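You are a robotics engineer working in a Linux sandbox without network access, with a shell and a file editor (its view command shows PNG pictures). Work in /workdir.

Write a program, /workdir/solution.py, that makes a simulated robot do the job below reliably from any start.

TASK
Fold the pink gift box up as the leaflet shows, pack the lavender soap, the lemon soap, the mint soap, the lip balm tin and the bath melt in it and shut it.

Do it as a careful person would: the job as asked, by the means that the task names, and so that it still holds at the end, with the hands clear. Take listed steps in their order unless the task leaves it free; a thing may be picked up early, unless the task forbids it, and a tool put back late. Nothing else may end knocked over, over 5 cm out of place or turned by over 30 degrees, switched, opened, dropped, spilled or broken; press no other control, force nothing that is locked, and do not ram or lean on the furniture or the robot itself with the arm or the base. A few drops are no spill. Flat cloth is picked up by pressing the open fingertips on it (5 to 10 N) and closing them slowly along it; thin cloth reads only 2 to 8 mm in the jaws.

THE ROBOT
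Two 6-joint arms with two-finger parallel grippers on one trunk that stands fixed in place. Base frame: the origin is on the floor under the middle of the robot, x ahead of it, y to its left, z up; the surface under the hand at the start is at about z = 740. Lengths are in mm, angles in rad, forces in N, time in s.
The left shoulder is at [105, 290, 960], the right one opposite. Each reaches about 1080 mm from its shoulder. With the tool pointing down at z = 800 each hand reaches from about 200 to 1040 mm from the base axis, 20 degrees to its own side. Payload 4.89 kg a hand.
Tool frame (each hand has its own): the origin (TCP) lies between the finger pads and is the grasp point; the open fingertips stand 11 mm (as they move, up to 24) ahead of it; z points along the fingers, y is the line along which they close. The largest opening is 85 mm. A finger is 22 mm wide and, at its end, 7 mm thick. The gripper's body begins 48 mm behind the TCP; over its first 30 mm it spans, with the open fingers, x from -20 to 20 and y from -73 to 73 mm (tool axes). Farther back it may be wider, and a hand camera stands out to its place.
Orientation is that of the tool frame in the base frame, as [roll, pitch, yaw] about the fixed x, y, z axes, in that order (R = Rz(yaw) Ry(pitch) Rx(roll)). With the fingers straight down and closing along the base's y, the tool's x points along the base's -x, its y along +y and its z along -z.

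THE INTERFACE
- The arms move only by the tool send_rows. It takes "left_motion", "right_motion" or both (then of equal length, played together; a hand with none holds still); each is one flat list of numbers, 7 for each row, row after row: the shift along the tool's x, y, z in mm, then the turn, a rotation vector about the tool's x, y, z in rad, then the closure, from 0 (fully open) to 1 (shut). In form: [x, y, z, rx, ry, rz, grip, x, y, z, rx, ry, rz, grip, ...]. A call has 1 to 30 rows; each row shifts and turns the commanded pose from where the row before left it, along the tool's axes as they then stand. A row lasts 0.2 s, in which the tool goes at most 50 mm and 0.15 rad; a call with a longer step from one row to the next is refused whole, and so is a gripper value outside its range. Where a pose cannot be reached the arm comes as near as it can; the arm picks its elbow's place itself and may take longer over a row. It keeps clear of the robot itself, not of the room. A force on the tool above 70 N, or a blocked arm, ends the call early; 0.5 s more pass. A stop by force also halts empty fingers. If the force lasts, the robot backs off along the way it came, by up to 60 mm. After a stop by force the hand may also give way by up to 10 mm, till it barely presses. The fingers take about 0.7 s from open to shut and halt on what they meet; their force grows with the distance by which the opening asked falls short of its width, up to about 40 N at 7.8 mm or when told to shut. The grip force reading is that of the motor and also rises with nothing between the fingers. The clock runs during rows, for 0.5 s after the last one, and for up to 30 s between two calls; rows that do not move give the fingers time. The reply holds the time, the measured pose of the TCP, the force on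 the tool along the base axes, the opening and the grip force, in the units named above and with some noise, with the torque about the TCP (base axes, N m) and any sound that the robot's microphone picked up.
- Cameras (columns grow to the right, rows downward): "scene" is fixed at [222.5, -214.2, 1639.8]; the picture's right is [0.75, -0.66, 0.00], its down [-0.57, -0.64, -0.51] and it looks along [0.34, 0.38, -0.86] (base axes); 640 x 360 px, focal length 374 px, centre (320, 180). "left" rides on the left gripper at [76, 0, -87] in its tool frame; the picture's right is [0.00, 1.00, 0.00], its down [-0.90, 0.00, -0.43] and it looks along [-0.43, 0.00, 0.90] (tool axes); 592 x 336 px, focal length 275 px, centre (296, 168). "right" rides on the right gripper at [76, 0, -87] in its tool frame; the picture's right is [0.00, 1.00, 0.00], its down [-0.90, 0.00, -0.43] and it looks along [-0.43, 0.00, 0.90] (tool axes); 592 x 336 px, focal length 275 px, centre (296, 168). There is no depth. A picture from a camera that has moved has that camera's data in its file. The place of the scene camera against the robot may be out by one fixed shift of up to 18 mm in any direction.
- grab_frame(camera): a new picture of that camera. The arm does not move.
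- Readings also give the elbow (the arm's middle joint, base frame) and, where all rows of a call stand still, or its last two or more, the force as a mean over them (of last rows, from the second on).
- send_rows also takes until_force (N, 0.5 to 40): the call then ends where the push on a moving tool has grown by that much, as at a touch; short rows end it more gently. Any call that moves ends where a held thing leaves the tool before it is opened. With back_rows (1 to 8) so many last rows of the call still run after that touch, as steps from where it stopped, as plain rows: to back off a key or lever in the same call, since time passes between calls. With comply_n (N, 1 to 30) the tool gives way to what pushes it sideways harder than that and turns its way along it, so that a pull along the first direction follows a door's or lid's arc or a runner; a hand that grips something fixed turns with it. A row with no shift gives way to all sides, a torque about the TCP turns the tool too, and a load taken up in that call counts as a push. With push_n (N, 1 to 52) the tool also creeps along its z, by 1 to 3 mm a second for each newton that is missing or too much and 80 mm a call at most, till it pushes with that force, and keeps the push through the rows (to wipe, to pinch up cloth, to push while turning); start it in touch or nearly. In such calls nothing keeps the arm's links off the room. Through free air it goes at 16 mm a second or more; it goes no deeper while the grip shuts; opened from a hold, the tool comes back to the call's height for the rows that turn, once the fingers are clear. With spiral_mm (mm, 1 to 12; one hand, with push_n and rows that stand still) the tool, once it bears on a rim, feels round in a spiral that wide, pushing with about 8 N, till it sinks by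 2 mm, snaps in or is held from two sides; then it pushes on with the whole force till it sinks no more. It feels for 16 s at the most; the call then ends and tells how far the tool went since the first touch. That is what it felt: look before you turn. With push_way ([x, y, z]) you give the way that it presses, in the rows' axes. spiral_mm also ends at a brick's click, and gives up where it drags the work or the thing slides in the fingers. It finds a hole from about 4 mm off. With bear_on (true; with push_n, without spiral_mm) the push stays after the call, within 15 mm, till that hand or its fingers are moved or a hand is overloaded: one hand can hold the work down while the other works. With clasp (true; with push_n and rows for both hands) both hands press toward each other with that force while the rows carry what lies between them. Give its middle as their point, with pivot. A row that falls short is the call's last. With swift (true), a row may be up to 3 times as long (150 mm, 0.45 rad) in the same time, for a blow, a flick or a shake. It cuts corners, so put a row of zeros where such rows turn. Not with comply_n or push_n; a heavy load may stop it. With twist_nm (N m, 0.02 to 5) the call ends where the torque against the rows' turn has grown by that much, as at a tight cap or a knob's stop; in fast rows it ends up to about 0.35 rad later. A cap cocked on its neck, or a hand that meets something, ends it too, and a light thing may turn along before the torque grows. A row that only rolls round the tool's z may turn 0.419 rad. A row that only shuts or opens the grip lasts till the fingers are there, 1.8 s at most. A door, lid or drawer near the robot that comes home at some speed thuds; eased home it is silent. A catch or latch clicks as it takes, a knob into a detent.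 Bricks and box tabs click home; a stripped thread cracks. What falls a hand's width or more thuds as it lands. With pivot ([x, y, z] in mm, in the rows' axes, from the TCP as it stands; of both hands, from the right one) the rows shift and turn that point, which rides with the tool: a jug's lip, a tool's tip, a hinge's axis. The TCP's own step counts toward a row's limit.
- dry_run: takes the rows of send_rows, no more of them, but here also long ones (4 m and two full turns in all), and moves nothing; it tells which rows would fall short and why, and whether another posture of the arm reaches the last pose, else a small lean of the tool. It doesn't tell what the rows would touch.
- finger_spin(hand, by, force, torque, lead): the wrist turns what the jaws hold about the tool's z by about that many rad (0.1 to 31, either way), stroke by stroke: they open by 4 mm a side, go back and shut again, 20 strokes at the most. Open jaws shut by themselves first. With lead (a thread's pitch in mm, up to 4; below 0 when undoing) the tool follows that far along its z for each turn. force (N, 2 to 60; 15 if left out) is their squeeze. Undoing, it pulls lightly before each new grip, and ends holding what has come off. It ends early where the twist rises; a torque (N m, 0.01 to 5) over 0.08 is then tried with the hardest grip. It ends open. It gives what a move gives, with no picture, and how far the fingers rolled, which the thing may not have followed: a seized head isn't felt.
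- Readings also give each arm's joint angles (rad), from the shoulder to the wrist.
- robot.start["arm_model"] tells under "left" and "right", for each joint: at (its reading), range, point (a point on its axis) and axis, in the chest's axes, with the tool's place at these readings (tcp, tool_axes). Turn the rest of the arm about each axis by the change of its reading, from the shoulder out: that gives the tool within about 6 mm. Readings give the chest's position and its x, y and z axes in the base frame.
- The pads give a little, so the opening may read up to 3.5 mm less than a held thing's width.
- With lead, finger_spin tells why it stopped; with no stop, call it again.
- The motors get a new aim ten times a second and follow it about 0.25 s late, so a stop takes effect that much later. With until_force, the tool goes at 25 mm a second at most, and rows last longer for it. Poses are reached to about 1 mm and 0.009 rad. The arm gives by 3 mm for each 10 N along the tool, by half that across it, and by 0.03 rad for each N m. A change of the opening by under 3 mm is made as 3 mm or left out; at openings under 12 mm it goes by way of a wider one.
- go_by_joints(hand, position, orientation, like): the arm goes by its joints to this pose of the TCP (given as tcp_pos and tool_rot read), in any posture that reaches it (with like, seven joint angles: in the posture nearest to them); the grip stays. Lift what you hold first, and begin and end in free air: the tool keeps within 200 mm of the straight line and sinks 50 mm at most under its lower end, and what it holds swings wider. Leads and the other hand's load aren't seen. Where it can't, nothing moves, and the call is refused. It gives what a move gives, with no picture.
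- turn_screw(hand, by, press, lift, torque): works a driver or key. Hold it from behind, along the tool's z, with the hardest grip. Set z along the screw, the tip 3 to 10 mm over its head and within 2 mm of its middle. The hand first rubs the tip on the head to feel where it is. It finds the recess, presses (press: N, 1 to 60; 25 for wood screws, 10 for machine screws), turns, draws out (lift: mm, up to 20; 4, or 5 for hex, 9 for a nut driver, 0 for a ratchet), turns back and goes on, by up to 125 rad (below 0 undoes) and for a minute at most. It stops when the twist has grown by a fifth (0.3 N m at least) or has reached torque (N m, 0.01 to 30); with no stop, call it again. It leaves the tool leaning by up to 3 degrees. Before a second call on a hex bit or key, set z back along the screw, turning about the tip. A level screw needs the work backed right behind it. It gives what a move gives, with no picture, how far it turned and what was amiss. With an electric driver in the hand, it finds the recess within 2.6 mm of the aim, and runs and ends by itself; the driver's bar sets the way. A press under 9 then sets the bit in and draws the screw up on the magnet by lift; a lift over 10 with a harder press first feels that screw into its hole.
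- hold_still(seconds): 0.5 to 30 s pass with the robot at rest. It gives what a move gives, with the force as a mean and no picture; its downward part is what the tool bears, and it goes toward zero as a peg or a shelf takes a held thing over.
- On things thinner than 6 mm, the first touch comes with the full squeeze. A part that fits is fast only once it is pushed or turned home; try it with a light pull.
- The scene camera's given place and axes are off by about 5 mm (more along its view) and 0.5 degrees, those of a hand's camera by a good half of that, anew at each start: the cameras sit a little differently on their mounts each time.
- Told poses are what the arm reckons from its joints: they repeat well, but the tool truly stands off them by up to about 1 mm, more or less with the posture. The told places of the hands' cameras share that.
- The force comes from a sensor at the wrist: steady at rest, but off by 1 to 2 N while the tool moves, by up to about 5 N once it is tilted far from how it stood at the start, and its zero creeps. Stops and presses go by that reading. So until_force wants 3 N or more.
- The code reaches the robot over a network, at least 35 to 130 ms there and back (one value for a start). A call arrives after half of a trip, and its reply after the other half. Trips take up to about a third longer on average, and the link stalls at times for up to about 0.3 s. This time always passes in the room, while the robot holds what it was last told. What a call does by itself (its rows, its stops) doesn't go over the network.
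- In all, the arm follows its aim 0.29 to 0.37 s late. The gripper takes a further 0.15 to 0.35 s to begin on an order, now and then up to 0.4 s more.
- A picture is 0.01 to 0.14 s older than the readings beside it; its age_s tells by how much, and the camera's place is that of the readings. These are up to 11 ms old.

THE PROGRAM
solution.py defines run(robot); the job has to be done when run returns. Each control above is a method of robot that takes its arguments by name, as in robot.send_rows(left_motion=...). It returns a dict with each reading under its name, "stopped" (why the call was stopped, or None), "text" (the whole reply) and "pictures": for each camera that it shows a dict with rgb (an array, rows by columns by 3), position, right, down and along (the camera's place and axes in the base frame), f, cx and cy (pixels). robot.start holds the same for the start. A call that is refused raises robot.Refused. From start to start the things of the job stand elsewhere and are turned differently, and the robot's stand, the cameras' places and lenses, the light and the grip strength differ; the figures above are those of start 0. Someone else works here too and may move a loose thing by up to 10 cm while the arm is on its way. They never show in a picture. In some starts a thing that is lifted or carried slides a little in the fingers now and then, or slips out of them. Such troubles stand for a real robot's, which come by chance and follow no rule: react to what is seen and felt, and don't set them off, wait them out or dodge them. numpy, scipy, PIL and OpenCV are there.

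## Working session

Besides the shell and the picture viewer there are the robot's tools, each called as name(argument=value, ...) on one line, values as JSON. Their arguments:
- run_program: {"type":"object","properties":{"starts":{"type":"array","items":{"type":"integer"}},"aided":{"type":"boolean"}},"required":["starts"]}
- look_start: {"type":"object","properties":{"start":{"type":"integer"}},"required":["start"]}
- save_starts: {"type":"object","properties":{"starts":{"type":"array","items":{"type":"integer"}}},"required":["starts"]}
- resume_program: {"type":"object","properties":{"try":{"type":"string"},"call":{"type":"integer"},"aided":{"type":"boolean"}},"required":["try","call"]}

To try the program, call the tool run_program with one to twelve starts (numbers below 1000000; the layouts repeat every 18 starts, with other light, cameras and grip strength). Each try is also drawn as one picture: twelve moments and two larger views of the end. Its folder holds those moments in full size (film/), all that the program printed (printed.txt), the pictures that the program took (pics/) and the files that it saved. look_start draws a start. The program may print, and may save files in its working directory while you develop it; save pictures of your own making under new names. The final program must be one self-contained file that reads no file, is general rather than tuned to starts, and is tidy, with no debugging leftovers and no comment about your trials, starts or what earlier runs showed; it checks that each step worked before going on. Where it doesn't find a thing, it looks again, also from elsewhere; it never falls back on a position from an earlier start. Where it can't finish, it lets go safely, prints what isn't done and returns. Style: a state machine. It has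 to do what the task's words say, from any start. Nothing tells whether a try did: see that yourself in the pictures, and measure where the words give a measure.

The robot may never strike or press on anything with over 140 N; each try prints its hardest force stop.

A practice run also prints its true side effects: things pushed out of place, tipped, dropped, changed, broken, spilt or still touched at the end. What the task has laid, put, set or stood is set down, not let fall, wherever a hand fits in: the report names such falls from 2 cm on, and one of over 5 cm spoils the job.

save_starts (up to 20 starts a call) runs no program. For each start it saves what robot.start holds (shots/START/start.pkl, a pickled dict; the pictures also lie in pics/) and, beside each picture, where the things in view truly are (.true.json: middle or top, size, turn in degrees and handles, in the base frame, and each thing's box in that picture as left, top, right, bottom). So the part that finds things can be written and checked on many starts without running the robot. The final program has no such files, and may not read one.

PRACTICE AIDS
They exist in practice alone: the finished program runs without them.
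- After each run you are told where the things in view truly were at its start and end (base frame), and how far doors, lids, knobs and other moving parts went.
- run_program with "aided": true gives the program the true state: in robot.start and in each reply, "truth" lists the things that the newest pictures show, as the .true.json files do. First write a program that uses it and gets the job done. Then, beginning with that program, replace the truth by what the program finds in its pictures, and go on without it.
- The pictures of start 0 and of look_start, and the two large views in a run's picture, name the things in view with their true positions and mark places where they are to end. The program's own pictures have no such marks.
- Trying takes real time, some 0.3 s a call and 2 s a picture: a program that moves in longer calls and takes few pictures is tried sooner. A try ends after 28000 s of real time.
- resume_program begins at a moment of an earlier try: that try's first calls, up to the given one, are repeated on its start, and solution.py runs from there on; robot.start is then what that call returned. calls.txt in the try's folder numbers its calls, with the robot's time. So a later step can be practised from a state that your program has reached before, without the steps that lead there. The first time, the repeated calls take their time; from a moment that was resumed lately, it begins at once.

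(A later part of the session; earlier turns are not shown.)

run_program(starts=[0,1,2,3,4,5,6,9,10,12,14,15], aided=true)

```text
start 0: the program ran to its end; ended at 246 s after 104 calls; force stops 0; side effects: none; picture: runs/027_start0/film.png
truly, at the start (base frame, mm): pink gift box middle [579.0, 308.0, 741.0], turned -38.0 degrees; lavender soap middle [619.0, -43.0, 753.0], turned 123.0 degrees; pink gift box inside top [580.0, 309.0, 743.0], turned -38.0 degrees; lemon soap middle [575.0, 26.0, 753.0], turned 123.0 degrees; mint soap middle [565.0, -77.0, 753.0], turned 123.0 degrees; lip balm tin middle [519.0, -8.0, 753.0], turned 123.0 degrees; bath melt middle [490.0, -78.0, 753.0], turned 123.0 degrees; pink gift box left lid wing middle [619.0, 530.0, 741.0], turned to 0.0 degrees (shut 90.0, open 0.0); pink gift box left back ear middle [549.0, 458.0, 741.0], turned to 0.0 degrees (shut 90.0, open 0.0); pink gift box lid middle [700.0, 463.0, 741.0], turned to 0.0 degrees (shut 90.0, open 0.0); pink gift box back wall middle [641.0, 387.0, 741.0], turned to -0.0 degrees (shut 90.0, open 0.0); pink gift box lid flap middle [756.0, 534.0, 741.0], turned to 0.0 degrees (shut 90.0, open 0.0); pink gift box left side middle [488.0, 379.0, 741.0], turned to 0.0 degrees (shut 90.0, open 0.0); white treat tray middle [544.0, -43.0, 747.0], turned 123.0 degrees; pink gift box right lid wing middle [784.0, 400.0, 741.0], turned to 0.0 degrees (shut 90.0, open 0.0); pink gift box right back ear middle [731.0, 316.0, 741.0], turned to 0.0 degrees (shut 90.0, open 0.0)
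truly, at the end (base frame, mm): pink gift box middle [453.0, 352.0, 742.0], turned -103.0 degrees; lavender soap middle [619.0, -43.0, 753.0], turned 123.0 degrees; pink gift box inside top [455.0, 351.0, 743.0], turned -103.0 degrees; lemon soap middle [575.0, 26.0, 753.0], turned 123.0 degrees; mint soap middle [565.0, -77.0, 753.0], turned 123.0 degrees; lip balm tin middle [519.0, -8.0, 753.0], turned 123.0 degrees; bath melt middle [490.0, -78.0, 753.0], turned 123.0 degrees; pink gift box inner wall middle [302.0, 386.0, 742.0], turned to 0.0 degrees (shut 90.0, open 0.0); pink gift box left back ear middle [541.0, 401.0, 768.0], turned to 86.2 degrees (shut 90.0, open 0.0); pink gift box wall top middle [328.0, 380.0, 742.0], turned to 0.2 degrees (shut 90.0, open 0.0); pink gift box left side middle [474.0, 443.0, 766.0], turned to 84.0 degrees (shut 90.0, open 0.0); pink gift box front wall middle [355.0, 374.0, 742.0], turned to -0.0 degrees (shut 90.0, open 0.0); pink gift box right back ear middle [512.0, 271.0, 767.0], turned to 85.3 degrees (shut 90.0, open 0.0); pink gift box left front ear middle [394.0, 432.0, 768.0], turned to 84.8 degrees (shut 90.0, open 0.0); pink gift box back wall middle [552.0, 329.0, 741.0], turned to 0.0 degrees (shut 90.0, open 0.0); pink gift box right front ear middle [365.0, 306.0, 767.0], turned to 84.3 degrees (shut 90.0, open 0.0)
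truly, parts that move: pink gift box left lid wing turns from 90 (shut) to 0 (open) degrees: 0 at the start, 0 to 0 on the way, 0 at the end; pink gift box left back ear turns from 90 (shut) to 0 (open) degrees: 0 at the start, -75.2 to 164.3 on the way, 86.2 at the end; pink gift box lid turns from 90 (shut) to 0 (open) degrees: 0 at the start, 0 to 0 on the way, -0 at the end; pink gift box back wall turns from 90 (shut) to 0 (open) degrees: -0 at the start, -0 to -0 on the way, 0 at the end; pink gift box lid flap turns from 90 (shut) to 0 (open) degrees: 0 at the start, 0 to 0 on the way, 0 at the end; pink gift box left side turns from 90 (shut) to 0 (open) degrees: 0 at the start, 0 to 159.8 on the way, 84 at the end; pink gift box right lid wing turns from 90 (shut) to 0 (open) degrees: 0 at the start, 0 to 0 on the way, 0 at the end; pink gift box right back ear turns from 90 (shut) to 0 (open) degrees: 0 at the start, -69.6 to 162.6 on the way, 85.3 at the end

start 1: the program ran to its end; ended at 412 s after 178 calls; force stops 0; side effects: none; picture: runs/027_start1/film.png
truly, at the start (base frame, mm): pink gift box middle [439.0, 111.0, 741.0], turned -75.0 degrees; lavender soap middle [430.0, -253.0, 753.0], turned 78.0 degrees; pink gift box inside top [441.0, 111.0, 743.0], turned -75.0 degrees; lemon soap middle [448.0, -173.0, 753.0], turned 78.0 degrees; mint soap middle [367.0, -240.0, 753.0], turned 78.0 degrees; lip balm tin middle [383.0, -158.0, 753.0], turned 78.0 degrees; bath melt middle [313.0, -187.0, 753.0], turned 78.0 degrees; yellow towel middle [574.0, -474.0, 765.0], its own corners [[614.0, -414.0, 747.0], [674.0, -547.0, 757.0], [571.0, -516.0, 813.0], [490.0, -414.0, 747.0]], 30% lying open; small towel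 tub middle [600.0, -475.0, 762.0], turned -90.0 degrees; pink gift box back wall middle [536.0, 138.0, 741.0], turned to -0.0 degrees (shut 90.0, open 0.0); pink gift box lid middle [629.0, 163.0, 741.0], turned to 0.0 degrees (shut 90.0, open 0.0); pink gift box left back ear middle [505.0, 249.0, 741.0], turned to 0.0 degrees (shut 90.0, open 0.0); pink gift box right back ear middle [567.0, 26.0, 741.0], turned to 0.0 degrees (shut 90.0, open 0.0); pink gift box left lid wing middle [603.0, 265.0, 741.0], turned to 0.0 degrees (shut 90.0, open 0.0); pink gift box right lid wing middle [659.0, 62.0, 741.0], turned to 0.0 degrees (shut 90.0, open 0.0); pink gift box left side middle [409.0, 222.0, 741.0], turned to 0.0 degrees (shut 90.0, open 0.0)
truly, at the end (base frame, mm): pink gift box middle [465.0, 128.0, 788.0], turned -55.0 degrees; lavender soap middle [430.0, -253.0, 753.0], turned 78.0 degrees; pink gift box inside top [467.0, 130.0, 789.0], turned -55.0 degrees; lemon soap middle [448.0, -173.0, 753.0], turned 78.0 degrees; mint soap middle [367.0, -240.0, 753.0], turned 78.0 degrees; lip balm tin middle [383.0, -158.0, 753.0], turned 78.0 degrees; bath melt middle [313.0, -187.0, 753.0], turned 78.0 degrees; pink gift box right lid wing middle [675.0, 146.0, 742.0], turned to 0.3 degrees (shut 90.0, open 0.0); pink gift box lid middle [613.0, 231.0, 741.0], turned to -0.0 degrees (shut 90.0, open 0.0); pink gift box right back ear middle [563.0, 117.0, 761.0], turned to 84.9 degrees (shut 90.0, open 0.0); pink gift box right side middle [529.0, 61.0, 807.0], turned to 88.8 degrees (shut 90.0, open 0.0); pink gift box lid flap middle [688.0, 282.0, 742.0], turned to 0.1 degrees (shut 90.0, open 0.0); gift box leaflet middle [875.0, 201.0, 873.0], turned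 -94.0 degrees; pink gift box back wall middle [535.0, 177.0, 741.0], turned to 37.7 degrees (shut 90.0, open 0.0); pink gift box left lid wing middle [568.0, 302.0, 760.0], turned to 98.2 degrees (shut 90.0, open 0.0); pink gift box wall top middle [441.0, 112.0, 872.0], turned to 80.6 degrees (shut 90.0, open 0.0)
truly, parts that move: pink gift box back wall turns from 90 (shut) to 0 (open) degrees: -0 at the start, -0 to 87.4 on the way, 37.7 at the end; pink gift box lid turns from 90 (shut) to 0 (open) degrees: 0 at the start, 0 to 1 on the way, -0 at the end; pink gift box left back ear turns from 90 (shut) to 0 (open) degrees: 0 at the start, -75.9 to 162.3 on the way, 86.4 at the end; pink gift box right back ear turns from 90 (shut) to 0 (open) degrees: 0 at the start, -74.3 to 163.1 on the way, 84.9 at the end; pink gift box left lid wing turns from 90 (shut) to 0 (open) degrees: 0 at the start, 0 to 172 on the way, 98.2 at the end; pink gift box right lid wing turns from 90 (shut) to 0 (open) degrees: 0 at the start, 0 to 0.3 on the way, 0.3 at the end; pink gift box left side turns from 90 (shut) to 0 (open) degrees: 0 at the start, 0 to 160.1 on the way, 90.5 at the end; pink gift box right side turns from 90 (shut) to 0 (open) degrees: 0 at the start, 0 to 159.6 on the way, 88.8 at the end

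start 2: the program ran to its end; ended at 594 s after 258 calls; force stops 0; side effects: none; picture: runs/027_start2/film.png
truly, at the start (base frame, mm): pink gift box middle [477.0, 178.0, 741.0], turned -69.0 degrees; pink gift box inside top [479.0, 178.0, 743.0], turned -69.0 degrees; lemon soap middle [484.0, -163.0, 753.0], turned 95.0 degrees; lip balm tin middle [418.0, -168.0, 753.0], turned 95.0 degrees; pink gift box lid middle [660.0, 249.0, 741.0], turned to 0.0 degrees (shut 90.0, open 0.0); pink gift box back wall middle [571.0, 214.0, 741.0], turned to -0.0 degrees (shut 90.0, open 0.0); pink gift box right lid wing middle [701.0, 152.0, 741.0], turned to 0.0 degrees (shut 90.0, open 0.0); pink gift box left lid wing middle [624.0, 348.0, 741.0], turned to 0.0 degrees (shut 90.0, open 0.0); pink gift box lid flap middle [745.0, 282.0, 741.0], turned to 0.0 degrees (shut 90.0, open 0.0); pink gift box right back ear middle [613.0, 107.0, 741.0], turned to 0.0 degrees (shut 90.0, open 0.0); pink gift box left back ear middle [528.0, 322.0, 741.0], turned to 0.0 degrees (shut 90.0, open 0.0); yellow towel middle [624.0, -524.0, 765.0], its own corners [[664.0, -465.0, 747.0], [724.0, -597.0, 757.0], [620.0, -567.0, 813.0], [540.0, -465.0, 747.0]], 30% lying open; small towel tub middle [650.0, -525.0, 762.0], turned -90.0 degrees; gift box leaflet middle [914.0, 160.0, 873.0], turned -93.0 degrees; pink gift box right side middle [519.0, 70.0, 741.0], turned to 0.0 degrees (shut 90.0, open 0.0); pink gift box left side middle [435.0, 285.0, 741.0], turned to 0.0 degrees (shut 90.0, open 0.0)
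truly, at the end (base frame, mm): pink gift box right lid wing middle [513.0, 79.0, 774.0], turned to 98.3 degrees (shut 90.0, open 0.0); pink gift box left lid wing middle [416.0, 217.0, 774.0], turned to 98.3 degrees (shut 90.0, open 0.0); pink gift box right side middle [514.0, 71.0, 766.0], turned to 89.2 degrees (shut 90.0, open 0.0); pink gift box left side middle [409.0, 221.0, 766.0], turned to 89.6 degrees (shut 90.0, open 0.0); pink gift box lid middle [467.0, 150.0, 792.0], turned to 90.8 degrees (shut 90.0, open 0.0); pink gift box wall top middle [401.0, 103.0, 790.0], turned to 80.3 degrees (shut 90.0, open 0.0); pink gift box back wall middle [525.0, 190.0, 766.0], turned to 87.2 degrees (shut 90.0, open 0.0); pink gift box lid flap middle [408.0, 108.0, 775.0], turned to 88.5 degrees (shut 90.0, open 0.0); pink gift box inner wall middle [404.0, 105.0, 767.0], turned to 98.7 degrees (shut 90.0, open 0.0); pink gift box front wall middle [399.0, 101.0, 766.0], turned to 89.5 degrees (shut 90.0, open 0.0); white treat tray middle [424.0, -211.0, 747.0], turned 95.0 degrees; gift box leaflet middle [914.0, 160.0, 873.0], turned -93.0 degrees
truly, parts that move: pink gift box lid turns from 90 (shut) to 0 (open) degrees: 0 at the start, -0.1 to 90.8 on the way, 90.8 at the end; pink gift box back wall turns from 90 (shut) to 0 (open) degrees: -0 at the start, -0.9 to 90.5 on the way, 87.2 at the end; pink gift box right lid wing turns from 90 (shut) to 0 (open) degrees: 0 at the start, 0 to 172 on the way, 98.3 at the end; pink gift box left lid wing turns from 90 (shut) to 0 (open) degrees: 0 at the start, 0 to 172 on the way, 98.3 at the end; pink gift box lid flap turns from 90 (shut) to 0 (open) degrees: 0 at the start, 0 to 121.5 on the way, 88.5 at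 the end; pink gift box right back ear turns from 90 (shut) to 0 (open) degrees: 0 at the start, -74.9 to 162.4 on the way, 89.4 at the end; pink gift box left back ear turns from 90 (shut) to 0 (open) degrees: 0 at the start, -75.6 to 162.3 on the way, 89.4 at the end; pink gift box right side turns from 90 (shut) to 0 (open) degrees: 0 at the start, 0 to 159.7 on the way, 89.2 at the end

start 3: the program ran to its end; ended at 752 s after 331 calls; force stops 4, the hardest at 80 N; side effects: none; picture: runs/027_start3/film.png
truly, at the start (base frame, mm): pink gift box middle [440.0, 228.0, 741.0], turned -44.0 degrees; lavender soap middle [401.0, -225.0, 753.0], turned -14.0 degrees; pink gift box inside top [441.0, 229.0, 743.0], turned -44.0 degrees; lemon soap middle [481.0, -245.0, 753.0], turned -14.0 degrees; mint soap middle [416.0, -163.0, 753.0], turned -14.0 degrees; lip balm tin middle [497.0, -181.0, 753.0], turned -14.0 degrees; bath melt middle [470.0, -110.0, 753.0], turned -14.0 degrees; yellow towel middle [574.0, -474.0, 765.0], its own corners [[614.0, -414.0, 747.0], [674.0, -547.0, 757.0], [571.0, -516.0, 813.0], [490.0, -414.0, 747.0]], 30% lying open; small towel tub middle [600.0, -475.0, 762.0], turned -90.0 degrees; pink gift box right side middle [524.0, 148.0, 741.0], turned to 0.0 degrees (shut 90.0, open 0.0); pink gift box right back ear middle [593.0, 221.0, 741.0], turned to 0.0 degrees (shut 90.0, open 0.0); pink gift box right front ear middle [453.0, 74.0, 741.0], turned to -0.0 degrees (shut 90.0, open 0.0); pink gift box right lid wing middle [654.0, 299.0, 741.0], turned to 0.0 degrees (shut 90.0, open 0.0); pink gift box back wall middle [510.0, 301.0, 741.0], turned to -0.0 degrees (shut 90.0, open 0.0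); gift box leaflet middle [880.0, 200.0, 873.0], turned -87.0 degrees; pink gift box front wall middle [371.0, 155.0, 741.0], turned to -0.0 degrees (shut 90.0, open 0.0)
truly, at the end (base frame, mm): pink gift box middle [429.0, 120.0, 741.0], turned -55.0 degrees; lavender soap middle [468.0, 150.0, 752.0], turned 35.0 degrees; pink gift box inside top [430.0, 121.0, 743.0], turned -55.0 degrees; lemon soap middle [483.0, 102.0, 752.0], turned -55.0 degrees; mint soap middle [426.0, 183.0, 752.0], turned -55.0 degrees; lip balm tin middle [433.0, 85.0, 752.0], turned 30.0 degrees; bath melt middle [394.0, 139.0, 752.0], turned -68.0 degrees; pink gift box lid flap middle [478.0, 155.0, 931.0], turned to 38.4 degrees (shut 90.0, open 0.0); pink gift box lid middle [503.0, 173.0, 849.0], turned to 50.6 degrees (shut 90.0, open 0.0); pink gift box right lid wing middle [537.0, 93.0, 848.0], turned to 98.2 degrees (shut 90.0, open 0.0); pink gift box left lid wing middle [439.0, 232.0, 848.0], turned to 95.7 degrees (shut 90.0, open 0.0); pink gift box wall top middle [369.0, 78.0, 790.0], turned to 80.7 degrees (shut 90.0, open 0.0); pink gift box back wall middle [503.0, 173.0, 760.0], turned to 51.7 degrees (shut 90.0, open 0.0); pink gift box front wall middle [366.0, 76.0, 766.0], turned to 89.5 degrees (shut 90.0, open 0.0); pink gift box inner wall middle [372.0, 80.0, 767.0], turned to 98.3 degrees (shut 90.0, open 0.0); pink gift box right back ear middle [526.0, 111.0, 765.0], turned to 88.3 degrees (shut 90.0, open 0.0)
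truly, parts that move: pink gift box right side turns from 90 (shut) to 0 (open) degrees: 0 at the start, 0 to 158.9 on the way, 91.6 at the end; pink gift box right back ear turns from 90 (shut) to 0 (open) degrees: 0 at the start, -72.1 to 161.9 on the way, 88.3 at the end; pink gift box right front ear turns from 90 (shut) to 0 (open) degrees: -0 at the start, -72.2 to 163.3 on the way, 89.6 at the end; pink gift box right lid wing turns from 90 (shut) to 0 (open) degrees: 0 at the start, 0 to 172 on the way, 98.2 at the end; pink gift box back wall turns from 90 (shut) to 0 (open) degrees: -0 at the start, -0.1 to 90.5 on the way, 51.7 at the end; pink gift box front wall turns from 90 (shut) to 0 (open) degrees: -0 at the start, -0 to 90.5 on the way, 89.5 at the end; pink gift box lid turns from 90 (shut) to 0 (open) degrees: 0 at the start, 0 to 87.8 on the way, 50.6 at the end; pink gift box left back ear turns from 90 (shut) to 0 (open) degrees: 0 at the start, -74.8 to 160.6 on the way, 88.3 at the end

start 4: the program ran to its end; ended at 304 s after 132 calls; force stops 0; side effects: none; picture: runs/027_start4/film.png
truly, at the start (base frame, mm): pink gift box middle [446.0, 214.0, 741.0], turned -78.0 degrees; lavender soap middle [334.0, -142.0, 753.0], turned -69.0 degrees; pink gift box inside top [448.0, 215.0, 743.0], turned -78.0 degrees; lemon soap middle [363.0, -219.0, 753.0], turned -69.0 degrees; mint soap middle [394.0, -120.0, 753.0], turned -69.0 degrees; lip balm tin middle [425.0, -197.0, 753.0], turned -69.0 degrees; bath melt middle [468.0, -134.0, 753.0], turned -69.0 degrees; pink gift box back wall middle [545.0, 236.0, 741.0], turned to -0.0 degrees (shut 90.0, open 0.0); pink gift box right back ear middle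 [569.0, 123.0, 741.0], turned to 0.0 degrees (shut 90.0, open 0.0); pink gift box left back ear middle [520.0, 348.0, 741.0], turned to 0.0 degrees (shut 90.0, open 0.0); pink gift box lid middle [638.0, 256.0, 741.0], turned to 0.0 degrees (shut 90.0, open 0.0); pink gift box right side middle [471.0, 101.0, 741.0], turned to 0.0 degrees (shut 90.0, open 0.0); pink gift box left side middle [422.0, 327.0, 741.0], turned to 0.0 degrees (shut 90.0, open 0.0); pink gift box right lid wing middle [663.0, 154.0, 741.0], turned to 0.0 degrees (shut 90.0, open 0.0); pink gift box front wall middle [348.0, 193.0, 741.0], turned to -0.0 degrees (shut 90.0, open 0.0); pink gift box left lid wing middle [619.0, 360.0, 741.0], turned to 0.0 degrees (shut 90.0, open 0.0)
truly, at the end (base frame, mm): pink gift box middle [454.0, 214.0, 742.0], turned -99.0 degrees; lavender soap middle [334.0, -142.0, 753.0], turned -69.0 degrees; pink gift box inside top [456.0, 214.0, 743.0], turned -99.0 degrees; lemon soap middle [363.0, -219.0, 753.0], turned -69.0 degrees; mint soap middle [394.0, -120.0, 753.0], turned -69.0 degrees; bath melt middle [468.0, -134.0, 753.0], turned -69.0 degrees; pink gift box right back ear middle [517.0, 137.0, 767.0], turned to 85.8 degrees (shut 90.0, open 0.0); pink gift box right side middle [439.0, 123.0, 766.0], turned to 87.7 degrees (shut 90.0, open 0.0); pink gift box left side middle [469.0, 306.0, 766.0], turned to 87.9 degrees (shut 90.0, open 0.0); pink gift box left back ear middle [539.0, 267.0, 766.0], turned to 84.4 degrees (shut 90.0, open 0.0); pink gift box left front ear middle [389.0, 289.0, 767.0], turned to 84.6 degrees (shut 90.0, open 0.0); pink gift box right lid wing middle [633.0, 78.0, 742.0], turned to 0.0 degrees (shut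 90.0, open 0.0); pink gift box back wall middle [553.0, 198.0, 742.0], turned to 0.0 degrees (shut 90.0, open 0.0); pink gift box right front ear middle [369.0, 164.0, 767.0], turned to 85.5 degrees (shut 90.0, open 0.0); pink gift box lid middle [648.0, 182.0, 742.0], turned to -0.0 degrees (shut 90.0, open 0.0); pink gift box front wall middle [355.0, 231.0, 743.0], turned to 3.7 degrees (shut 90.0, open 0.0)
truly, parts that move: pink gift box back wall turns from 90 (shut) to 0 (open) degrees: -0 at the start, -0 to -0 on the way, 0 at the end; pink gift box right back ear turns from 90 (shut) to 0 (open) degrees: 0 at the start, -74.5 to 163 on the way, 85.8 at the end; pink gift box left back ear turns from 90 (shut) to 0 (open) degrees: 0 at the start, -75 to 160.6 on the way, 84.4 at the end; pink gift box lid turns from 90 (shut) to 0 (open) degrees: 0 at the start, 0 to 0 on the way, -0 at the end; pink gift box right side turns from 90 (shut) to 0 (open) degrees: 0 at the start, 0 to 159.6 on the way, 87.7 at the end; pink gift box left side turns from 90 (shut) to 0 (open) degrees: 0 at the start, 0 to 159.8 on the way, 87.9 at the end; pink gift box right lid wing turns from 90 (shut) to 0 (open) degrees: 0 at the start, 0 to 0 on the way, 0 at the end; pink gift box front wall turns from 90 (shut) to 0 (open) degrees: -0 at the start, -0 to 14.1 on the way, 3.7 at the end

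start 5: the program ran to its end; ended at 297 s after 128 calls; force stops 0; side effects: none; picture: runs/027_start5/film.png
truly, at the start (base frame, mm): pink gift box middle [490.0, 186.0, 741.0], turned -117.0 degrees; lavender soap middle [560.0, -41.0, 753.0], turned -139.0 degrees; pink gift box inside top [492.0, 185.0, 743.0], turned -117.0 degrees; lemon soap middle [498.0, -95.0, 753.0], turned -139.0 degrees; mint soap middle [602.0, -89.0, 753.0], turned -139.0 degrees; lip balm tin middle [541.0, -145.0, 753.0], turned -139.0 degrees; bath melt middle [614.0, -163.0, 753.0], turned -139.0 degrees; pink gift box back wall middle [580.0, 140.0, 741.0], turned to -0.0 degrees (shut 90.0, open 0.0); pink gift box left side middle [542.0, 289.0, 741.0], turned to 0.0 degrees (shut 90.0, open 0.0); pink gift box left back ear middle [632.0, 244.0, 741.0], turned to 0.0 degrees (shut 90.0, open 0.0); pink gift box right side middle [438.0, 82.0, 741.0], turned to 0.0 degrees (shut 90.0, open 0.0); pink gift box front wall middle [400.0, 231.0, 741.0], turned to -0.0 degrees (shut 90.0, open 0.0); white treat tray middle [572.0, -115.0, 747.0], turned -139.0 degrees; pink gift box right back ear middle [528.0, 38.0, 741.0], turned to 0.0 degrees (shut 90.0, open 0.0); pink gift box lid middle [665.0, 97.0, 741.0], turned to 0.0 degrees (shut 90.0, open 0.0); pink gift box wall top middle [376.0, 243.0, 741.0], turned to -0.0 degrees (shut 90.0, open 0.0)
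truly, at the end (base frame, mm): pink gift box middle [468.0, 248.0, 741.0], turned -95.0 degrees; lavender soap middle [559.0, -42.0, 753.0], turned -139.0 degrees; pink gift box inside top [470.0, 248.0, 743.0], turned -95.0 degrees; lemon soap middle [498.0, -96.0, 753.0], turned -139.0 degrees; mint soap middle [602.0, -90.0, 753.0], turned -139.0 degrees; lip balm tin middle [541.0, -146.0, 753.0], turned -139.0 degrees; bath melt middle [614.0, -164.0, 753.0], turned -139.0 degrees; pink gift box left back ear middle [549.0, 307.0, 767.0], turned to 84.9 degrees (shut 90.0, open 0.0); pink gift box right back ear middle [538.0, 176.0, 767.0], turned to 84.8 degrees (shut 90.0, open 0.0); pink gift box inner wall middle [328.0, 260.0, 767.0], turned to 61.7 degrees (shut 90.0, open 0.0); pink gift box left side middle [476.0, 340.0, 766.0], turned to 87.6 degrees (shut 90.0, open 0.0); pink gift box right side middle [461.0, 156.0, 766.0], turned to 87.2 degrees (shut 90.0, open 0.0); pink gift box back wall middle [569.0, 240.0, 741.0], turned to 0.0 degrees (shut 90.0, open 0.0); pink gift box left front ear middle [399.0, 317.0, 767.0], turned to 86.5 degrees (shut 90.0, open 0.0); pink gift box wall top middle [341.0, 259.0, 745.0], turned to 1.3 degrees (shut 90.0, open 0.0); pink gift box right front ear middle [388.0, 191.0, 767.0], turned to 85.3 degrees (shut 90.0, open 0.0)
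truly, parts that move: pink gift box back wall turns from 90 (shut) to 0 (open) degrees: -0 at the start, -0.2 to -0 on the way, 0 at the end; pink gift box left side turns from 90 (shut) to 0 (open) degrees: 0 at the start, 0 to 159.7 on the way, 87.6 at the end; pink gift box left back ear turns from 90 (shut) to 0 (open) degrees: 0 at the start, -74.6 to 161.7 on the way, 84.9 at the end; pink gift box right side turns from 90 (shut) to 0 (open) degrees: 0 at the start, 0 to 158.7 on the way, 87.2 at the end; pink gift box front wall turns from 90 (shut) to 0 (open) degrees: -0 at the start, -0.1 to 15 on the way, 4 at the end; pink gift box right back ear turns from 90 (shut) to 0 (open) degrees: 0 at the start, -71.7 to 161.8 on the way, 84.8 at the end; pink gift box lid turns from 90 (shut) to 0 (open) degrees: 0 at the start, 0 to 0 on the way, -0 at the end; pink gift box wall top turns from 90 (shut) to 0 (open) degrees: -0 at the start, -0 to 12 on the way, 1.3 at the end

start 6: the program ran to its end; ended at 464 s after 198 calls; force stops 0; side effects: none; picture: runs/027_start6/film.png
truly, at the start (base frame, mm): pink gift box middle [477.0, 114.0, 741.0], turned 19.0 degrees; lavender soap middle [418.0, -244.0, 753.0], turned -30.0 degrees; pink gift box inside top [477.0, 116.0, 743.0], turned 19.0 degrees; lemon soap middle [489.0, -285.0, 753.0], turned -30.0 degrees; mint soap middle [450.0, -189.0, 753.0], turned -30.0 degrees; lip balm tin middle [523.0, -228.0, 753.0], turned -30.0 degrees; bath melt middle [516.0, -153.0, 753.0], turned -30.0 degrees; yellow towel middle [674.0, -474.0, 765.0], its own corners [[714.0, -414.0, 747.0], [774.0, -547.0, 757.0], [671.0, -516.0, 813.0], [590.0, -414.0, 747.0]], 30% lying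 open; small towel tub middle [700.0, -475.0, 762.0], turned -90.0 degrees; pink gift box right front ear middle [620.0, 55.0, 741.0], turned to -0.0 degrees (shut 90.0, open 0.0); pink gift box right side middle [587.0, 151.0, 741.0], turned to 0.0 degrees (shut 90.0, open 0.0); pink gift box front wall middle [510.0, 19.0, 741.0], turned to -0.0 degrees (shut 90.0, open 0.0); pink gift box wall top middle [519.0, -7.0, 741.0], turned to -0.0 degrees (shut 90.0, open 0.0); pink gift box inner wall middle [527.0, -33.0, 741.0], turned to -0.0 degrees (shut 90.0, open 0.0); pink gift box right back ear middle [554.0, 246.0, 741.0], turned to 0.0 degrees (shut 90.0, open 0.0); pink gift box back wall middle [444.0, 209.0, 741.0], turned to -0.0 degrees (shut 90.0, open 0.0)
truly, at the end (base frame, mm): pink gift box middle [483.0, 148.0, 788.0], turned -80.0 degrees; lavender soap middle [418.0, -244.0, 753.0], turned -30.0 degrees; pink gift box inside top [486.0, 148.0, 788.0], turned -80.0 degrees; lemon soap middle [489.0, -285.0, 753.0], turned -30.0 degrees; mint soap middle [450.0, -189.0, 753.0], turned -30.0 degrees; lip balm tin middle [523.0, -228.0, 753.0], turned -30.0 degrees; bath melt middle [516.0, -153.0, 753.0], turned -30.0 degrees; pink gift box right lid wing middle [682.0, 75.0, 742.0], turned to 0.2 degrees (shut 90.0, open 0.0); pink gift box lid middle [661.0, 178.0, 742.0], turned to -0.0 degrees (shut 90.0, open 0.0); pink gift box right back ear middle [568.0, 97.0, 761.0], turned to 85.2 degrees (shut 90.0, open 0.0); gift box leaflet middle [962.0, 223.0, 873.0], turned -96.0 degrees; pink gift box right side middle [513.0, 60.0, 807.0], turned to 89.5 degrees (shut 90.0, open 0.0); pink gift box lid flap middle [751.0, 194.0, 742.0],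 turned to 0.1 degrees (shut 90.0, open 0.0); pink gift box back wall middle [567.0, 162.0, 742.0], turned to 37.6 degrees (shut 90.0, open 0.0); pink gift box left lid wing middle [650.0, 262.0, 760.0], turned to 98.1 degrees (shut 90.0, open 0.0); pink gift box wall top middle [455.0, 143.0, 871.0], turned to 90.9 degrees (shut 90.0, open 0.0)
truly, parts that move: pink gift box right front ear turns from 90 (shut) to 0 (open) degrees: -0 at the start, -72.4 to 163 on the way, 89.6 at the end; pink gift box right side turns from 90 (shut) to 0 (open) degrees: 0 at the start, 0 to 159 on the way, 89.5 at the end; pink gift box front wall turns from 90 (shut) to 0 (open) degrees: -0 at the start, -0 to 90.6 on the way, 89.4 at the end; pink gift box wall top turns from 90 (shut) to 0 (open) degrees: -0 at the start, -0 to 92 on the way, 90.9 at the end; pink gift box inner wall turns from 90 (shut) to 0 (open) degrees: -0 at the start, -0 to 128.5 on the way, 88.1 at the end; pink gift box right back ear turns from 90 (shut) to 0 (open) degrees: 0 at the start, -72.3 to 162.7 on the way, 85.2 at the end; pink gift box back wall turns from 90 (shut) to 0 (open) degrees: -0 at the start, -0.5 to 86.9 on the way, 37.6 at the end; pink gift box right lid wing turns from 90 (shut) to 0 (open) degrees: 0 at the start, 0 to 0.2 on the way, 0.2 at the end

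start 9: the program ran to its end; ended at 241 s after 104 calls; force stops 0; side effects: none; picture: runs/027_start9/film.png
truly, at the start (base frame, mm): pink gift box middle [454.0, 233.0, 741.0], turned 14.0 degrees; lavender soap middle [345.0, -61.0, 753.0], turned -72.0 degrees; pink gift box inside top [453.0, 235.0, 743.0], turned 14.0 degrees; lemon soap middle [370.0, -139.0, 753.0], turned -72.0 degrees; mint soap middle [405.0, -41.0, 753.0], turned -72.0 degrees; lip balm tin middle [433.0, -119.0, 753.0], turned -72.0 degrees; bath melt middle [479.0, -59.0, 753.0], turned -72.0 degrees; pink gift box right back ear middle [541.0, 358.0, 741.0], turned to 0.0 degrees (shut 90.0, open 0.0); yellow towel middle [624.0, -374.0, 765.0], its own corners [[664.0, -315.0, 747.0], [724.0, -447.0, 757.0], [620.0, -417.0, 813.0], [540.0, -315.0, 747.0]], 30% lying open; pink gift box right side middle [566.0, 261.0, 741.0], turned to 0.0 degrees (shut 90.0, open 0.0); pink gift box right lid wing middle [507.0, 452.0, 741.0], turned to 0.0 degrees (shut 90.0, open 0.0); small towel tub middle [650.0, -375.0, 762.0], turned -90.0 degrees; gift box leaflet middle [928.0, 307.0, 873.0], turned -94.0 degrees; white treat tray middle [418.0, -79.0, 747.0], turned -72.0 degrees; pink gift box right front ear middle [591.0, 162.0, 741.0], turned to -0.0 degrees (shut 90.0, open 0.0); pink gift box back wall middle [429.0, 331.0, 741.0], turned to -0.0 degrees (shut 90.0, open 0.0)
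truly, at the end (base frame, mm): pink gift box middle [449.0, 347.0, 742.0], turned -103.0 degrees; lavender soap middle [345.0, -61.0, 753.0], turned -72.0 degrees; pink gift box inside top [451.0, 347.0, 743.0], turned -103.0 degrees; lemon soap middle [370.0, -139.0, 753.0], turned -72.0 degrees; mint soap middle [405.0, -41.0, 753.0], turned -72.0 degrees; lip balm tin middle [433.0, -119.0, 753.0], turned -72.0 degrees; bath melt middle [479.0, -59.0, 753.0], turned -72.0 degrees; pink gift box left back ear middle [538.0, 397.0, 769.0], turned to 85.8 degrees (shut 90.0, open 0.0); pink gift box left side middle [470.0, 440.0, 765.0], turned to 82.0 degrees (shut 90.0, open 0.0); pink gift box inner wall middle [298.0, 382.0, 742.0], turned to -0.0 degrees (shut 90.0, open 0.0); pink gift box right back ear middle [509.0, 266.0, 767.0], turned to 83.9 degrees (shut 90.0, open 0.0); pink gift box back wall middle [548.0, 325.0, 741.0], turned to 0.0 degrees (shut 90.0, open 0.0); pink gift box wall top middle [324.0, 376.0, 742.0], turned to 0.3 degrees (shut 90.0, open 0.0); pink gift box left front ear middle [390.0, 428.0, 769.0], turned to 85.8 degrees (shut 90.0, open 0.0); pink gift box right side middle [429.0, 256.0, 766.0], turned to 86.0 degrees (shut 90.0, open 0.0); pink gift box front wall middle [351.0, 370.0, 742.0], turned to -0.0 degrees (shut 90.0, open 0.0)
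truly, parts that move: pink gift box right back ear turns from 90 (shut) to 0 (open) degrees: 0 at the start, -68.4 to 160.6 on the way, 83.9 at the end; pink gift box right side turns from 90 (shut) to 0 (open) degrees: 0 at the start, 0 to 157.8 on the way, 86 at the end; pink gift box right lid wing turns from 90 (shut) to 0 (open) degrees: 0 at the start, 0 to 0 on the way, 0 at the end; pink gift box right front ear turns from 90 (shut) to 0 (open) degrees: -0 at the start, -68.4 to 160.4 on the way, 84.3 at the end; pink gift box back wall turns from 90 (shut) to 0 (open) degrees: -0 at the start, -0 to 0.2 on the way, 0 at the end; pink gift box front wall turns from 90 (shut) to 0 (open) degrees: -0 at the start, -0 to 0.1 on the way, -0 at the end; pink gift box lid turns from 90 (shut) to 0 (open) degrees: 0 at the start, 0 to 0 on the way, -0 at the end; pink gift box wall top turns from 90 (shut) to 0 (open) degrees: -0 at the start, -0 to 0.3 on the way, 0.3 at the end

start 10: the program ran to its end; ended at 454 s after 197 calls; force stops 2, the hardest at 70 N; side effects: none; picture: runs/027_start10/film.png
truly, at the start (base frame, mm): pink gift box middle [452.0, 177.0, 741.0], turned -30.0 degrees; lavender soap middle [552.0, -147.0, 753.0], turned -167.0 degrees; pink gift box inside top [452.0, 178.0, 743.0], turned -30.0 degrees; lemon soap middle [472.0, -165.0, 753.0], turned -167.0 degrees; mint soap middle [566.0, -209.0, 753.0], turned -167.0 degrees; lip balm tin middle [485.0, -229.0, 753.0], turned -167.0 degrees; bath melt middle [541.0, -280.0, 753.0], turned -167.0 degrees; yellow towel middle [624.0, -524.0, 765.0], its own corners [[664.0, -464.0, 747.0], [724.0, -597.0, 757.0], [621.0, -566.0, 813.0], [540.0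, -464.0, 747.0]], 30% lying open; pink gift box right back ear middle [602.0, 206.0, 741.0], turned to 0.0 degrees (shut 90.0, open 0.0); small towel tub middle [650.0, -525.0, 762.0], turned -90.0 degrees; pink gift box right side middle [552.0, 119.0, 741.0], turned to 0.0 degrees (shut 90.0, open 0.0); pink gift box right lid wing middle [642.0, 297.0, 741.0], turned to 0.0 degrees (shut 90.0, open 0.0); pink gift box back wall middle [502.0, 264.0, 741.0], turned to -0.0 degrees (shut 90.0, open 0.0); pink gift box lid middle [550.0, 347.0, 741.0], turned to 0.0 degrees (shut 90.0, open 0.0); pink gift box right front ear middle [500.0, 30.0, 741.0], turned to -0.0 degrees (shut 90.0, open 0.0); pink gift box front wall middle [401.0, 90.0, 741.0], turned to -0.0 degrees (shut 90.0, open 0.0)
truly, at the end (base frame, mm): pink gift box middle [468.0, 131.0, 787.0], turned -55.0 degrees; lavender soap middle [552.0, -147.0, 753.0], turned -167.0 degrees; pink gift box inside top [469.0, 132.0, 787.0], turned -55.0 degrees; lemon soap middle [472.0, -165.0, 753.0], turned -167.0 degrees; mint soap middle [566.0, -209.0, 753.0], turned -167.0 degrees; lip balm tin middle [485.0, -229.0, 753.0], turned -167.0 degrees; bath melt middle [541.0, -280.0, 753.0], turned -167.0 degrees; pink gift box right lid wing middle [679.0, 149.0, 742.0], turned to 0.2 degrees (shut 90.0, open 0.0); pink gift box lid middle [617.0, 234.0, 742.0], turned to -0.0 degrees (shut 90.0, open 0.0); pink gift box right back ear middle [567.0, 120.0, 762.0], turned to 84.3 degrees (shut 90.0, open 0.0); pink gift box lid flap middle [692.0, 286.0, 742.0], turned to 0.1 degrees (shut 90.0, open 0.0); pink gift box right side middle [531.0, 63.0, 806.0], turned to 89.0 degrees (shut 90.0, open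 0.0); pink gift box left lid wing middle [572.0, 305.0, 760.0], turned to 98.3 degrees (shut 90.0, open 0.0); pink gift box back wall middle [538.0, 180.0, 742.0], turned to 36.1 degrees (shut 90.0, open 0.0); pink gift box wall top middle [442.0, 113.0, 869.0], turned to 85.0 degrees (shut 90.0, open 0.0); pink gift box left back ear middle [493.0, 227.0, 762.0], turned to 85.8 degrees (shut 90.0, open 0.0)
truly, parts that move: pink gift box right back ear turns from 90 (shut) to 0 (open) degrees: 0 at the start, -75 to 161.5 on the way, 84.3 at the end; pink gift box right side turns from 90 (shut) to 0 (open) degrees: 0 at the start, 0 to 159.8 on the way, 89 at the end; pink gift box right lid wing turns from 90 (shut) to 0 (open) degrees: 0 at the start, 0 to 0.2 on the way, 0.2 at the end; pink gift box back wall turns from 90 (shut) to 0 (open) degrees: -0 at the start, -0.4 to 85.8 on the way, 36.1 at the end; pink gift box lid turns from 90 (shut) to 0 (open) degrees: 0 at the start, 0 to 3.2 on the way, -0 at the end; pink gift box right front ear turns from 90 (shut) to 0 (open) degrees: -0 at the start, -75.1 to 161.5 on the way, 89.6 at the end; pink gift box front wall turns from 90 (shut) to 0 (open) degrees: -0 at the start, -0 to 90.6 on the way, 89.4 at the end; pink gift box left lid wing turns from 90 (shut) to 0 (open) degrees: 0 at the start, 0 to 172 on the way, 98.3 at the end

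start 12: the program ran to its end; ended at 400 s after 178 calls; force stops 0; side effects: none; picture: runs/027_start12/film.png
truly, at the start (base frame, mm): pink gift box middle [472.0, 88.0, 741.0], turned -54.0 degrees; lavender soap middle [255.0, -178.0, 753.0], turned -91.0 degrees; pink gift box inside top [474.0, 89.0, 743.0], turned -54.0 degrees; mint soap middle [319.0, -179.0, 753.0], turned -91.0 degrees; lip balm tin middle [321.0, -262.0, 753.0], turned -91.0 degrees; bath melt middle [383.0, -220.0, 753.0], turned -91.0 degrees; pink gift box right back ear middle [621.0, 53.0, 741.0], turned to 0.0 degrees (shut 90.0, open 0.0); yellow towel middle [574.0, -524.0, 765.0], its own corners [[614.0, -464.0, 747.0], [674.0, -597.0, 757.0], [571.0, -566.0, 813.0], [490.0, -464.0, 747.0]], 30% lying open; pink gift box right lid wing middle [695.0, 120.0, 741.0], turned to 0.0 degrees (shut 90.0, open 0.0); pink gift box right side middle [540.0, -6.0, 741.0], turned to 0.0 degrees (shut 90.0, open 0.0); gift box leaflet middle [875.0, 85.0, 873.0], turned -88.0 degrees; small towel tub middle [600.0, -525.0, 762.0], turned -90.0 degrees; pink gift box back wall middle [554.0, 147.0, 741.0], turned to -0.0 degrees (shut 90.0, open 0.0); pink gift box lid middle [631.0, 203.0, 741.0], turned to 0.0 degrees (shut 90.0, open 0.0); pink gift box right front ear middle [457.0, -66.0, 741.0], turned to -0.0 degrees (shut 90.0, open 0.0); pink gift box lid flap middle [704.0, 257.0, 741.0], turned to 0.0 degrees (shut 90.0, open 0.0)
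truly, at the end (base frame, mm): pink gift box middle [451.0, 113.0, 788.0], turned -55.0 degrees; lavender soap middle [255.0, -178.0, 753.0], turned -91.0 degrees; pink gift box inside top [452.0, 114.0, 788.0], turned -55.0 degrees; lemon soap middle [255.0, -260.0, 753.0], turned -91.0 degrees; mint soap middle [319.0, -179.0, 753.0], turned -91.0 degrees; lip balm tin middle [321.0, -262.0, 753.0], turned -91.0 degrees; bath melt middle [383.0, -220.0, 753.0], turned -91.0 degrees; pink gift box right lid wing middle [661.0, 133.0, 742.0], turned to 0.2 degrees (shut 90.0, open 0.0); pink gift box lid middle [598.0, 217.0, 741.0], turned to -0.0 degrees (shut 90.0, open 0.0); pink gift box right back ear middle [549.0, 103.0, 761.0], turned to 84.4 degrees (shut 90.0, open 0.0); pink gift box right side middle [516.0, 46.0, 807.0], turned to 88.9 degrees (shut 90.0, open 0.0); pink gift box lid flap middle [672.0, 270.0, 742.0], turned to 0.1 degrees (shut 90.0, open 0.0); pink gift box back wall middle [520.0, 162.0, 741.0], turned to 37.6 degrees (shut 90.0, open 0.0); pink gift box wall top middle [427.0, 96.0, 871.0], turned to 82.5 degrees (shut 90.0, open 0.0); pink gift box left lid wing middle [551.0, 288.0, 760.0], turned to 98.1 degrees (shut 90.0, open 0.0); pink gift box left back ear middle [474.0, 208.0, 761.0], turned to 85.8 degrees (shut 90.0, open 0.0)
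truly, parts that move: pink gift box right back ear turns from 90 (shut) to 0 (open) degrees: 0 at the start, -75.5 to 161.5 on the way, 84.4 at the end; pink gift box right lid wing turns from 90 (shut) to 0 (open) degrees: 0 at the start, 0 to 0.2 on the way, 0.2 at the end; pink gift box right side turns from 90 (shut) to 0 (open) degrees: 0 at the start, 0 to 159.9 on the way, 88.9 at the end; pink gift box back wall turns from 90 (shut) to 0 (open) degrees: -0 at the start, -0.1 to 87.6 on the way, 37.6 at the end; pink gift box lid turns from 90 (shut) to 0 (open) degrees: 0 at the start, 0 to 1.4 on the way, -0 at the end; pink gift box right front ear turns from 90 (shut) to 0 (open) degrees: -0 at the start, -75.5 to 162.3 on the way, 89.6 at the end; pink gift box lid flap turns from 90 (shut) to 0 (open) degrees: 0 at the start, 0 to 0.1 on the way, 0.1 at the end; pink gift box left lid wing turns from 90 (shut) to 0 (open) degrees: 0 at the start, 0 to 172 on the way, 98.1 at the end

start 14: the program ran to its end; ended at 234 s after 103 calls; force stops 0; side effects: none; picture: runs/027_start14/film.png
truly, at the start (base frame, mm): pink gift box middle [480.0, 222.0, 741.0], turned -107.0 degrees; lavender soap middle [339.0, -41.0, 753.0], turned -75.0 degrees; pink gift box inside top [482.0, 222.0, 743.0], turned -107.0 degrees; lemon soap middle [361.0, -120.0, 753.0], turned -75.0 degrees; mint soap middle [401.0, -24.0, 753.0], turned -75.0 degrees; lip balm tin middle [425.0, -103.0, 753.0], turned -75.0 degrees; bath melt middle [473.0, -45.0, 753.0], turned -75.0 degrees; pink gift box left back ear middle [611.0, 302.0, 741.0], turned to 0.0 degrees (shut 90.0, open 0.0); pink gift box right lid wing middle [639.0, 62.0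, 741.0], turned to 0.0 degrees (shut 90.0, open 0.0); pink gift box left side middle [515.0, 333.0, 741.0], turned to 0.0 degrees (shut 90.0, open 0.0); white treat tray middle [412.0, -62.0, 747.0], turned -75.0 degrees; pink gift box left lid wing middle [702.0, 263.0, 741.0], turned to 0.0 degrees (shut 90.0, open 0.0); pink gift box right back ear middle [541.0, 82.0, 741.0], turned to 0.0 degrees (shut 90.0, open 0.0); pink gift box left front ear middle [417.0, 363.0, 741.0], turned to -0.0 degrees (shut 90.0, open 0.0); yellow towel middle [624.0, -424.0, 765.0], its own corners [[664.0, -365.0, 747.0], [724.0, -497.0, 757.0], [620.0, -467.0, 813.0], [540.0, -365.0, 747.0]], 30% lying open; pink gift box back wall middle [577.0, 192.0, 741.0], turned to -0.0 degrees (shut 90.0, open 0.0)
truly, at the end (base frame, mm): pink gift box middle [452.0, 339.0, 742.0], turned -103.0 degrees; lavender soap middle [339.0, -41.0, 753.0], turned -75.0 degrees; pink gift box inside top [453.0, 339.0, 743.0], turned -103.0 degrees; lemon soap middle [361.0, -120.0, 753.0], turned -75.0 degrees; mint soap middle [401.0, -24.0, 753.0], turned -75.0 degrees; lip balm tin middle [425.0, -103.0, 753.0], turned -75.0 degrees; bath melt middle [473.0, -45.0, 753.0], turned -75.0 degrees; pink gift box left back ear middle [540.0, 390.0, 770.0], turned to 85.6 degrees (shut 90.0, open 0.0); pink gift box back wall middle [550.0, 317.0, 741.0], turned to 0.0 degrees (shut 90.0, open 0.0); pink gift box right back ear middle [511.0, 258.0, 767.0], turned to 84.6 degrees (shut 90.0, open 0.0); pink gift box left side middle [473.0, 433.0, 765.0], turned to 79.8 degrees (shut 90.0, open 0.0); pink gift box right side middle [431.0, 249.0, 766.0], turned to 87.4 degrees (shut 90.0, open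 0.0); pink gift box left front ear middle [392.0, 421.0, 770.0], turned to 84.4 degrees (shut 90.0, open 0.0); pink gift box right front ear middle [363.0, 294.0, 767.0], turned to 84.2 degrees (shut 90.0, open 0.0); pink gift box front wall middle [353.0, 361.0, 742.0], turned to -0.0 degrees (shut 90.0, open 0.0); pink gift box inner wall middle [300.0, 373.0, 742.0], turned to -0.0 degrees (shut 90.0, open 0.0)
truly, parts that move: pink gift box left back ear turns from 90 (shut) to 0 (open) degrees: 0 at the start, -71.5 to 163.3 on the way, 85.6 at the end; pink gift box right lid wing turns from 90 (shut) to 0 (open) degrees: 0 at the start, 0 to 0 on the way, 0 at the end; pink gift box left side turns from 90 (shut) to 0 (open) degrees: 0 at the start, 0 to 158.7 on the way, 79.8 at the end; pink gift box left lid wing turns from 90 (shut) to 0 (open) degrees: 0 at the start, 0 to 0 on the way, 0 at the end; pink gift box right back ear turns from 90 (shut) to 0 (open) degrees: 0 at the start, -73.1 to 161.7 on the way, 84.6 at the end; pink gift box left front ear turns from 90 (shut) to 0 (open) degrees: -0 at the start, -71.5 to 161.2 on the way, 84.4 at the end; pink gift box back wall turns from 90 (shut) to 0 (open) degrees: -0 at the start, -0.2 to -0 on the way, 0 at the end; pink gift box front wall turns from 90 (shut) to 0 (open) degrees: -0 at the start, -0 to 0.2 on the way, -0 at the end

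start 15: the program ran to its end; ended at 404 s after 176 calls; force stops 0; side effects: none; picture: runs/027_start15/film.png
truly, at the start (base frame, mm): pink gift box middle [559.0, 80.0, 741.0], turned -77.0 degrees; lavender soap middle [518.0, -157.0, 753.0], turned -86.0 degrees; pink gift box inside top [561.0, 81.0, 743.0], turned -77.0 degrees; lemon soap middle [523.0, -239.0, 753.0], turned -86.0 degrees; mint soap middle [582.0, -153.0, 753.0], turned -86.0 degrees; lip balm tin middle [589.0, -236.0, 753.0], turned -86.0 degrees; bath melt middle [648.0, -189.0, 753.0], turned -86.0 degrees; pink gift box left side middle [534.0, 193.0, 741.0], turned to 0.0 degrees (shut 90.0, open 0.0); pink gift box left back ear middle [632.0, 215.0, 741.0], turned to 0.0 degrees (shut 90.0, open 0.0); pink gift box back wall middle [658.0, 102.0, 741.0], turned to -0.0 degrees (shut 90.0, open 0.0); pink gift box left front ear middle [434.0, 171.0, 741.0], turned to -0.0 degrees (shut 90.0, open 0.0); pink gift box left lid wing middle [731.0, 227.0, 741.0], turned to 0.0 degrees (shut 90.0, open 0.0); pink gift box front wall middle [461.0, 59.0, 741.0], turned to -0.0 degrees (shut 90.0, open 0.0); pink gift box lid middle [751.0, 123.0, 741.0], turned to 0.0 degrees (shut 90.0, open 0.0); pink gift box wall top middle [434.0, 53.0, 741.0], turned to -0.0 degrees (shut 90.0, open 0.0); yellow towel middle [674.0, -474.0, 765.0], its own corners [[714.0, -414.0, 747.0], [774.0, -547.0, 757.0], [671.0, -516.0, 813.0], [590.0, -414.0, 747.0]], 30% lying open
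truly, at the end (base frame, mm): pink gift box middle [479.0, 118.0, 785.0], turned -69.0 degrees; lavender soap middle [518.0, -157.0, 753.0], turned -86.0 degrees; pink gift box inside top [481.0, 119.0, 786.0], turned -69.0 degrees; lemon soap middle [523.0, -239.0, 753.0], turned -86.0 degrees; mint soap middle [582.0, -153.0, 753.0], turned -86.0 degrees; lip balm tin middle [589.0, -236.0, 753.0], turned -86.0 degrees; bath melt middle [648.0, -189.0, 753.0], turned -86.0 degrees; pink gift box right lid wing middle [690.0, 86.0, 742.0], turned to 0.2 degrees (shut 90.0, open 0.0); pink gift box lid middle [650.0, 183.0, 742.0], turned to -0.1 degrees (shut 90.0, open 0.0); pink gift box right back ear middle [573.0, 84.0, 762.0], turned to 83.9 degrees (shut 90.0, open 0.0); pink gift box lid flap middle [735.0, 215.0, 742.0], turned to 0.1 degrees (shut 90.0, open 0.0); pink gift box right side middle [525.0, 37.0, 805.0], turned to 88.8 degrees (shut 90.0, open 0.0); pink gift box back wall middle [560.0, 149.0, 742.0], turned to 35.1 degrees (shut 90.0, open 0.0); pink gift box left lid wing middle [622.0, 263.0, 760.0], turned to 97.4 degrees (shut 90.0, open 0.0); gift box leaflet middle [979.0, 247.0, 873.0], turned -85.0 degrees; pink gift box wall top middle [449.0, 107.0, 867.0], turned to 82.2 degrees (shut 90.0, open 0.0)
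truly, parts that move: pink gift box left side turns from 90 (shut) to 0 (open) degrees: 0 at the start, 0 to 159.8 on the way, 90.6 at the end; pink gift box left back ear turns from 90 (shut) to 0 (open) degrees: 0 at the start, -75.2 to 161.4 on the way, 86.5 at the end; pink gift box back wall turns from 90 (shut) to 0 (open) degrees: -0 at the start, -0.2 to 84.3 on the way, 35.1 at the end; pink gift box left front ear turns from 90 (shut) to 0 (open) degrees: -0 at the start, -75.2 to 162.2 on the way, 89.6 at the end; pink gift box left lid wing turns from 90 (shut) to 0 (open) degrees: 0 at the start, 0 to 171.5 on the way, 97.4 at the end; pink gift box front wall turns from 90 (shut) to 0 (open) degrees: -0 at the start, -0.1 to 90.6 on the way, 89.4 at the end; pink gift box lid turns from 90 (shut) to 0 (open) degrees: 0 at the start, -0.1 to 4.6 on the way, -0.1 at the end; pink gift box wall top turns from 90 (shut) to 0 (open) degrees: -0 at the start, -0 to 82.3 on the way, 82.2 at the end
```

```bash
cd /workdir && for s in 0 1 2 3 4 5 6 9 10 12 14 15; do echo "--- $s: $(grep -h '^== ' runs/027_start$s/log.txt | tail -1)"; grep -h Setback runs/027_start$s/log.txt | sed 's/Setback while //' | uniq -c | cut -c1-150; done
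```

```text
--- 0: == FRONT_WALL after #100
      5 raising the front wall: the card is not held down.
--- 1: == LID_PARTS after #171
      5 folding the lid's wings and flap: the panel's edge was not felt.
--- 2: == SHUT after #240
--- 3: == SHUT after #324
      3 folding the lid's wings and flap: the panel's edge was not felt.
      1 shutting the lid: the lid has not stayed shut.
      1 shutting the lid: stopped in row 7 (left hand): the force on the tool passed its limit at 78 N (the readings are from after the stop).
      1 shutting the lid: stopped in row 7 (left hand): the force on the tool passed its limit at 80 N (the readings are from after the stop).
      1 shutting the lid: stopped in row 5 (left hand): the force on the tool passed its limit at 75 N (the readings are from after the stop).
      1 shutting the lid: stopped in row 6 (left hand): the force on the tool passed its limit at 73 N (the readings are from after the stop).
--- 4: == FRONT_WALL after #122
      1 raising the front wall: the front wall has not come up.
      1 raising the front wall: the panel's edge was not felt.
      1 raising the front wall: the front wall has not come up.
      1 raising the front wall: the panel's edge was not felt.
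      1 raising the front wall: the front wall has not come up.
--- 5: == FRONT_WALL after #121
      1 raising the front wall: the front wall has not come up.
      1 raising the front wall: the panel's edge was not felt.
      1 raising the front wall: the front wall has not come up.
      2 raising the front wall: the panel's edge was not felt.
--- 6: == LID_PARTS after #191
      1 raising the first side: the right side does not stand.
      5 folding the lid's wings and flap: the panel's edge was not felt.
--- 9: == FRONT_WALL after #100
      5 raising the front wall: the card is not held down.
--- 10: == LID_PARTS after #190
      1 raising the second side: stopped in row 6 (left hand): the force on the tool passed its limit at 70 N (the readings are from after the stop).
      1 raising the front wall: stopped in row 8 (right hand): the force on the tool passed its limit at 70 N (the readings are from after the stop).
      5 folding the lid's wings and flap: the panel's edge was not felt.
--- 12: == LID_PARTS after #171
      5 folding the lid's wings and flap: the panel's edge was not felt.
--- 14: == FRONT_WALL after #99
      5 raising the front wall: the card is not held down.
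--- 15: == LID_PARTS after #169
      5 folding the lid's wings and flap: the panel's edge was not felt.
```

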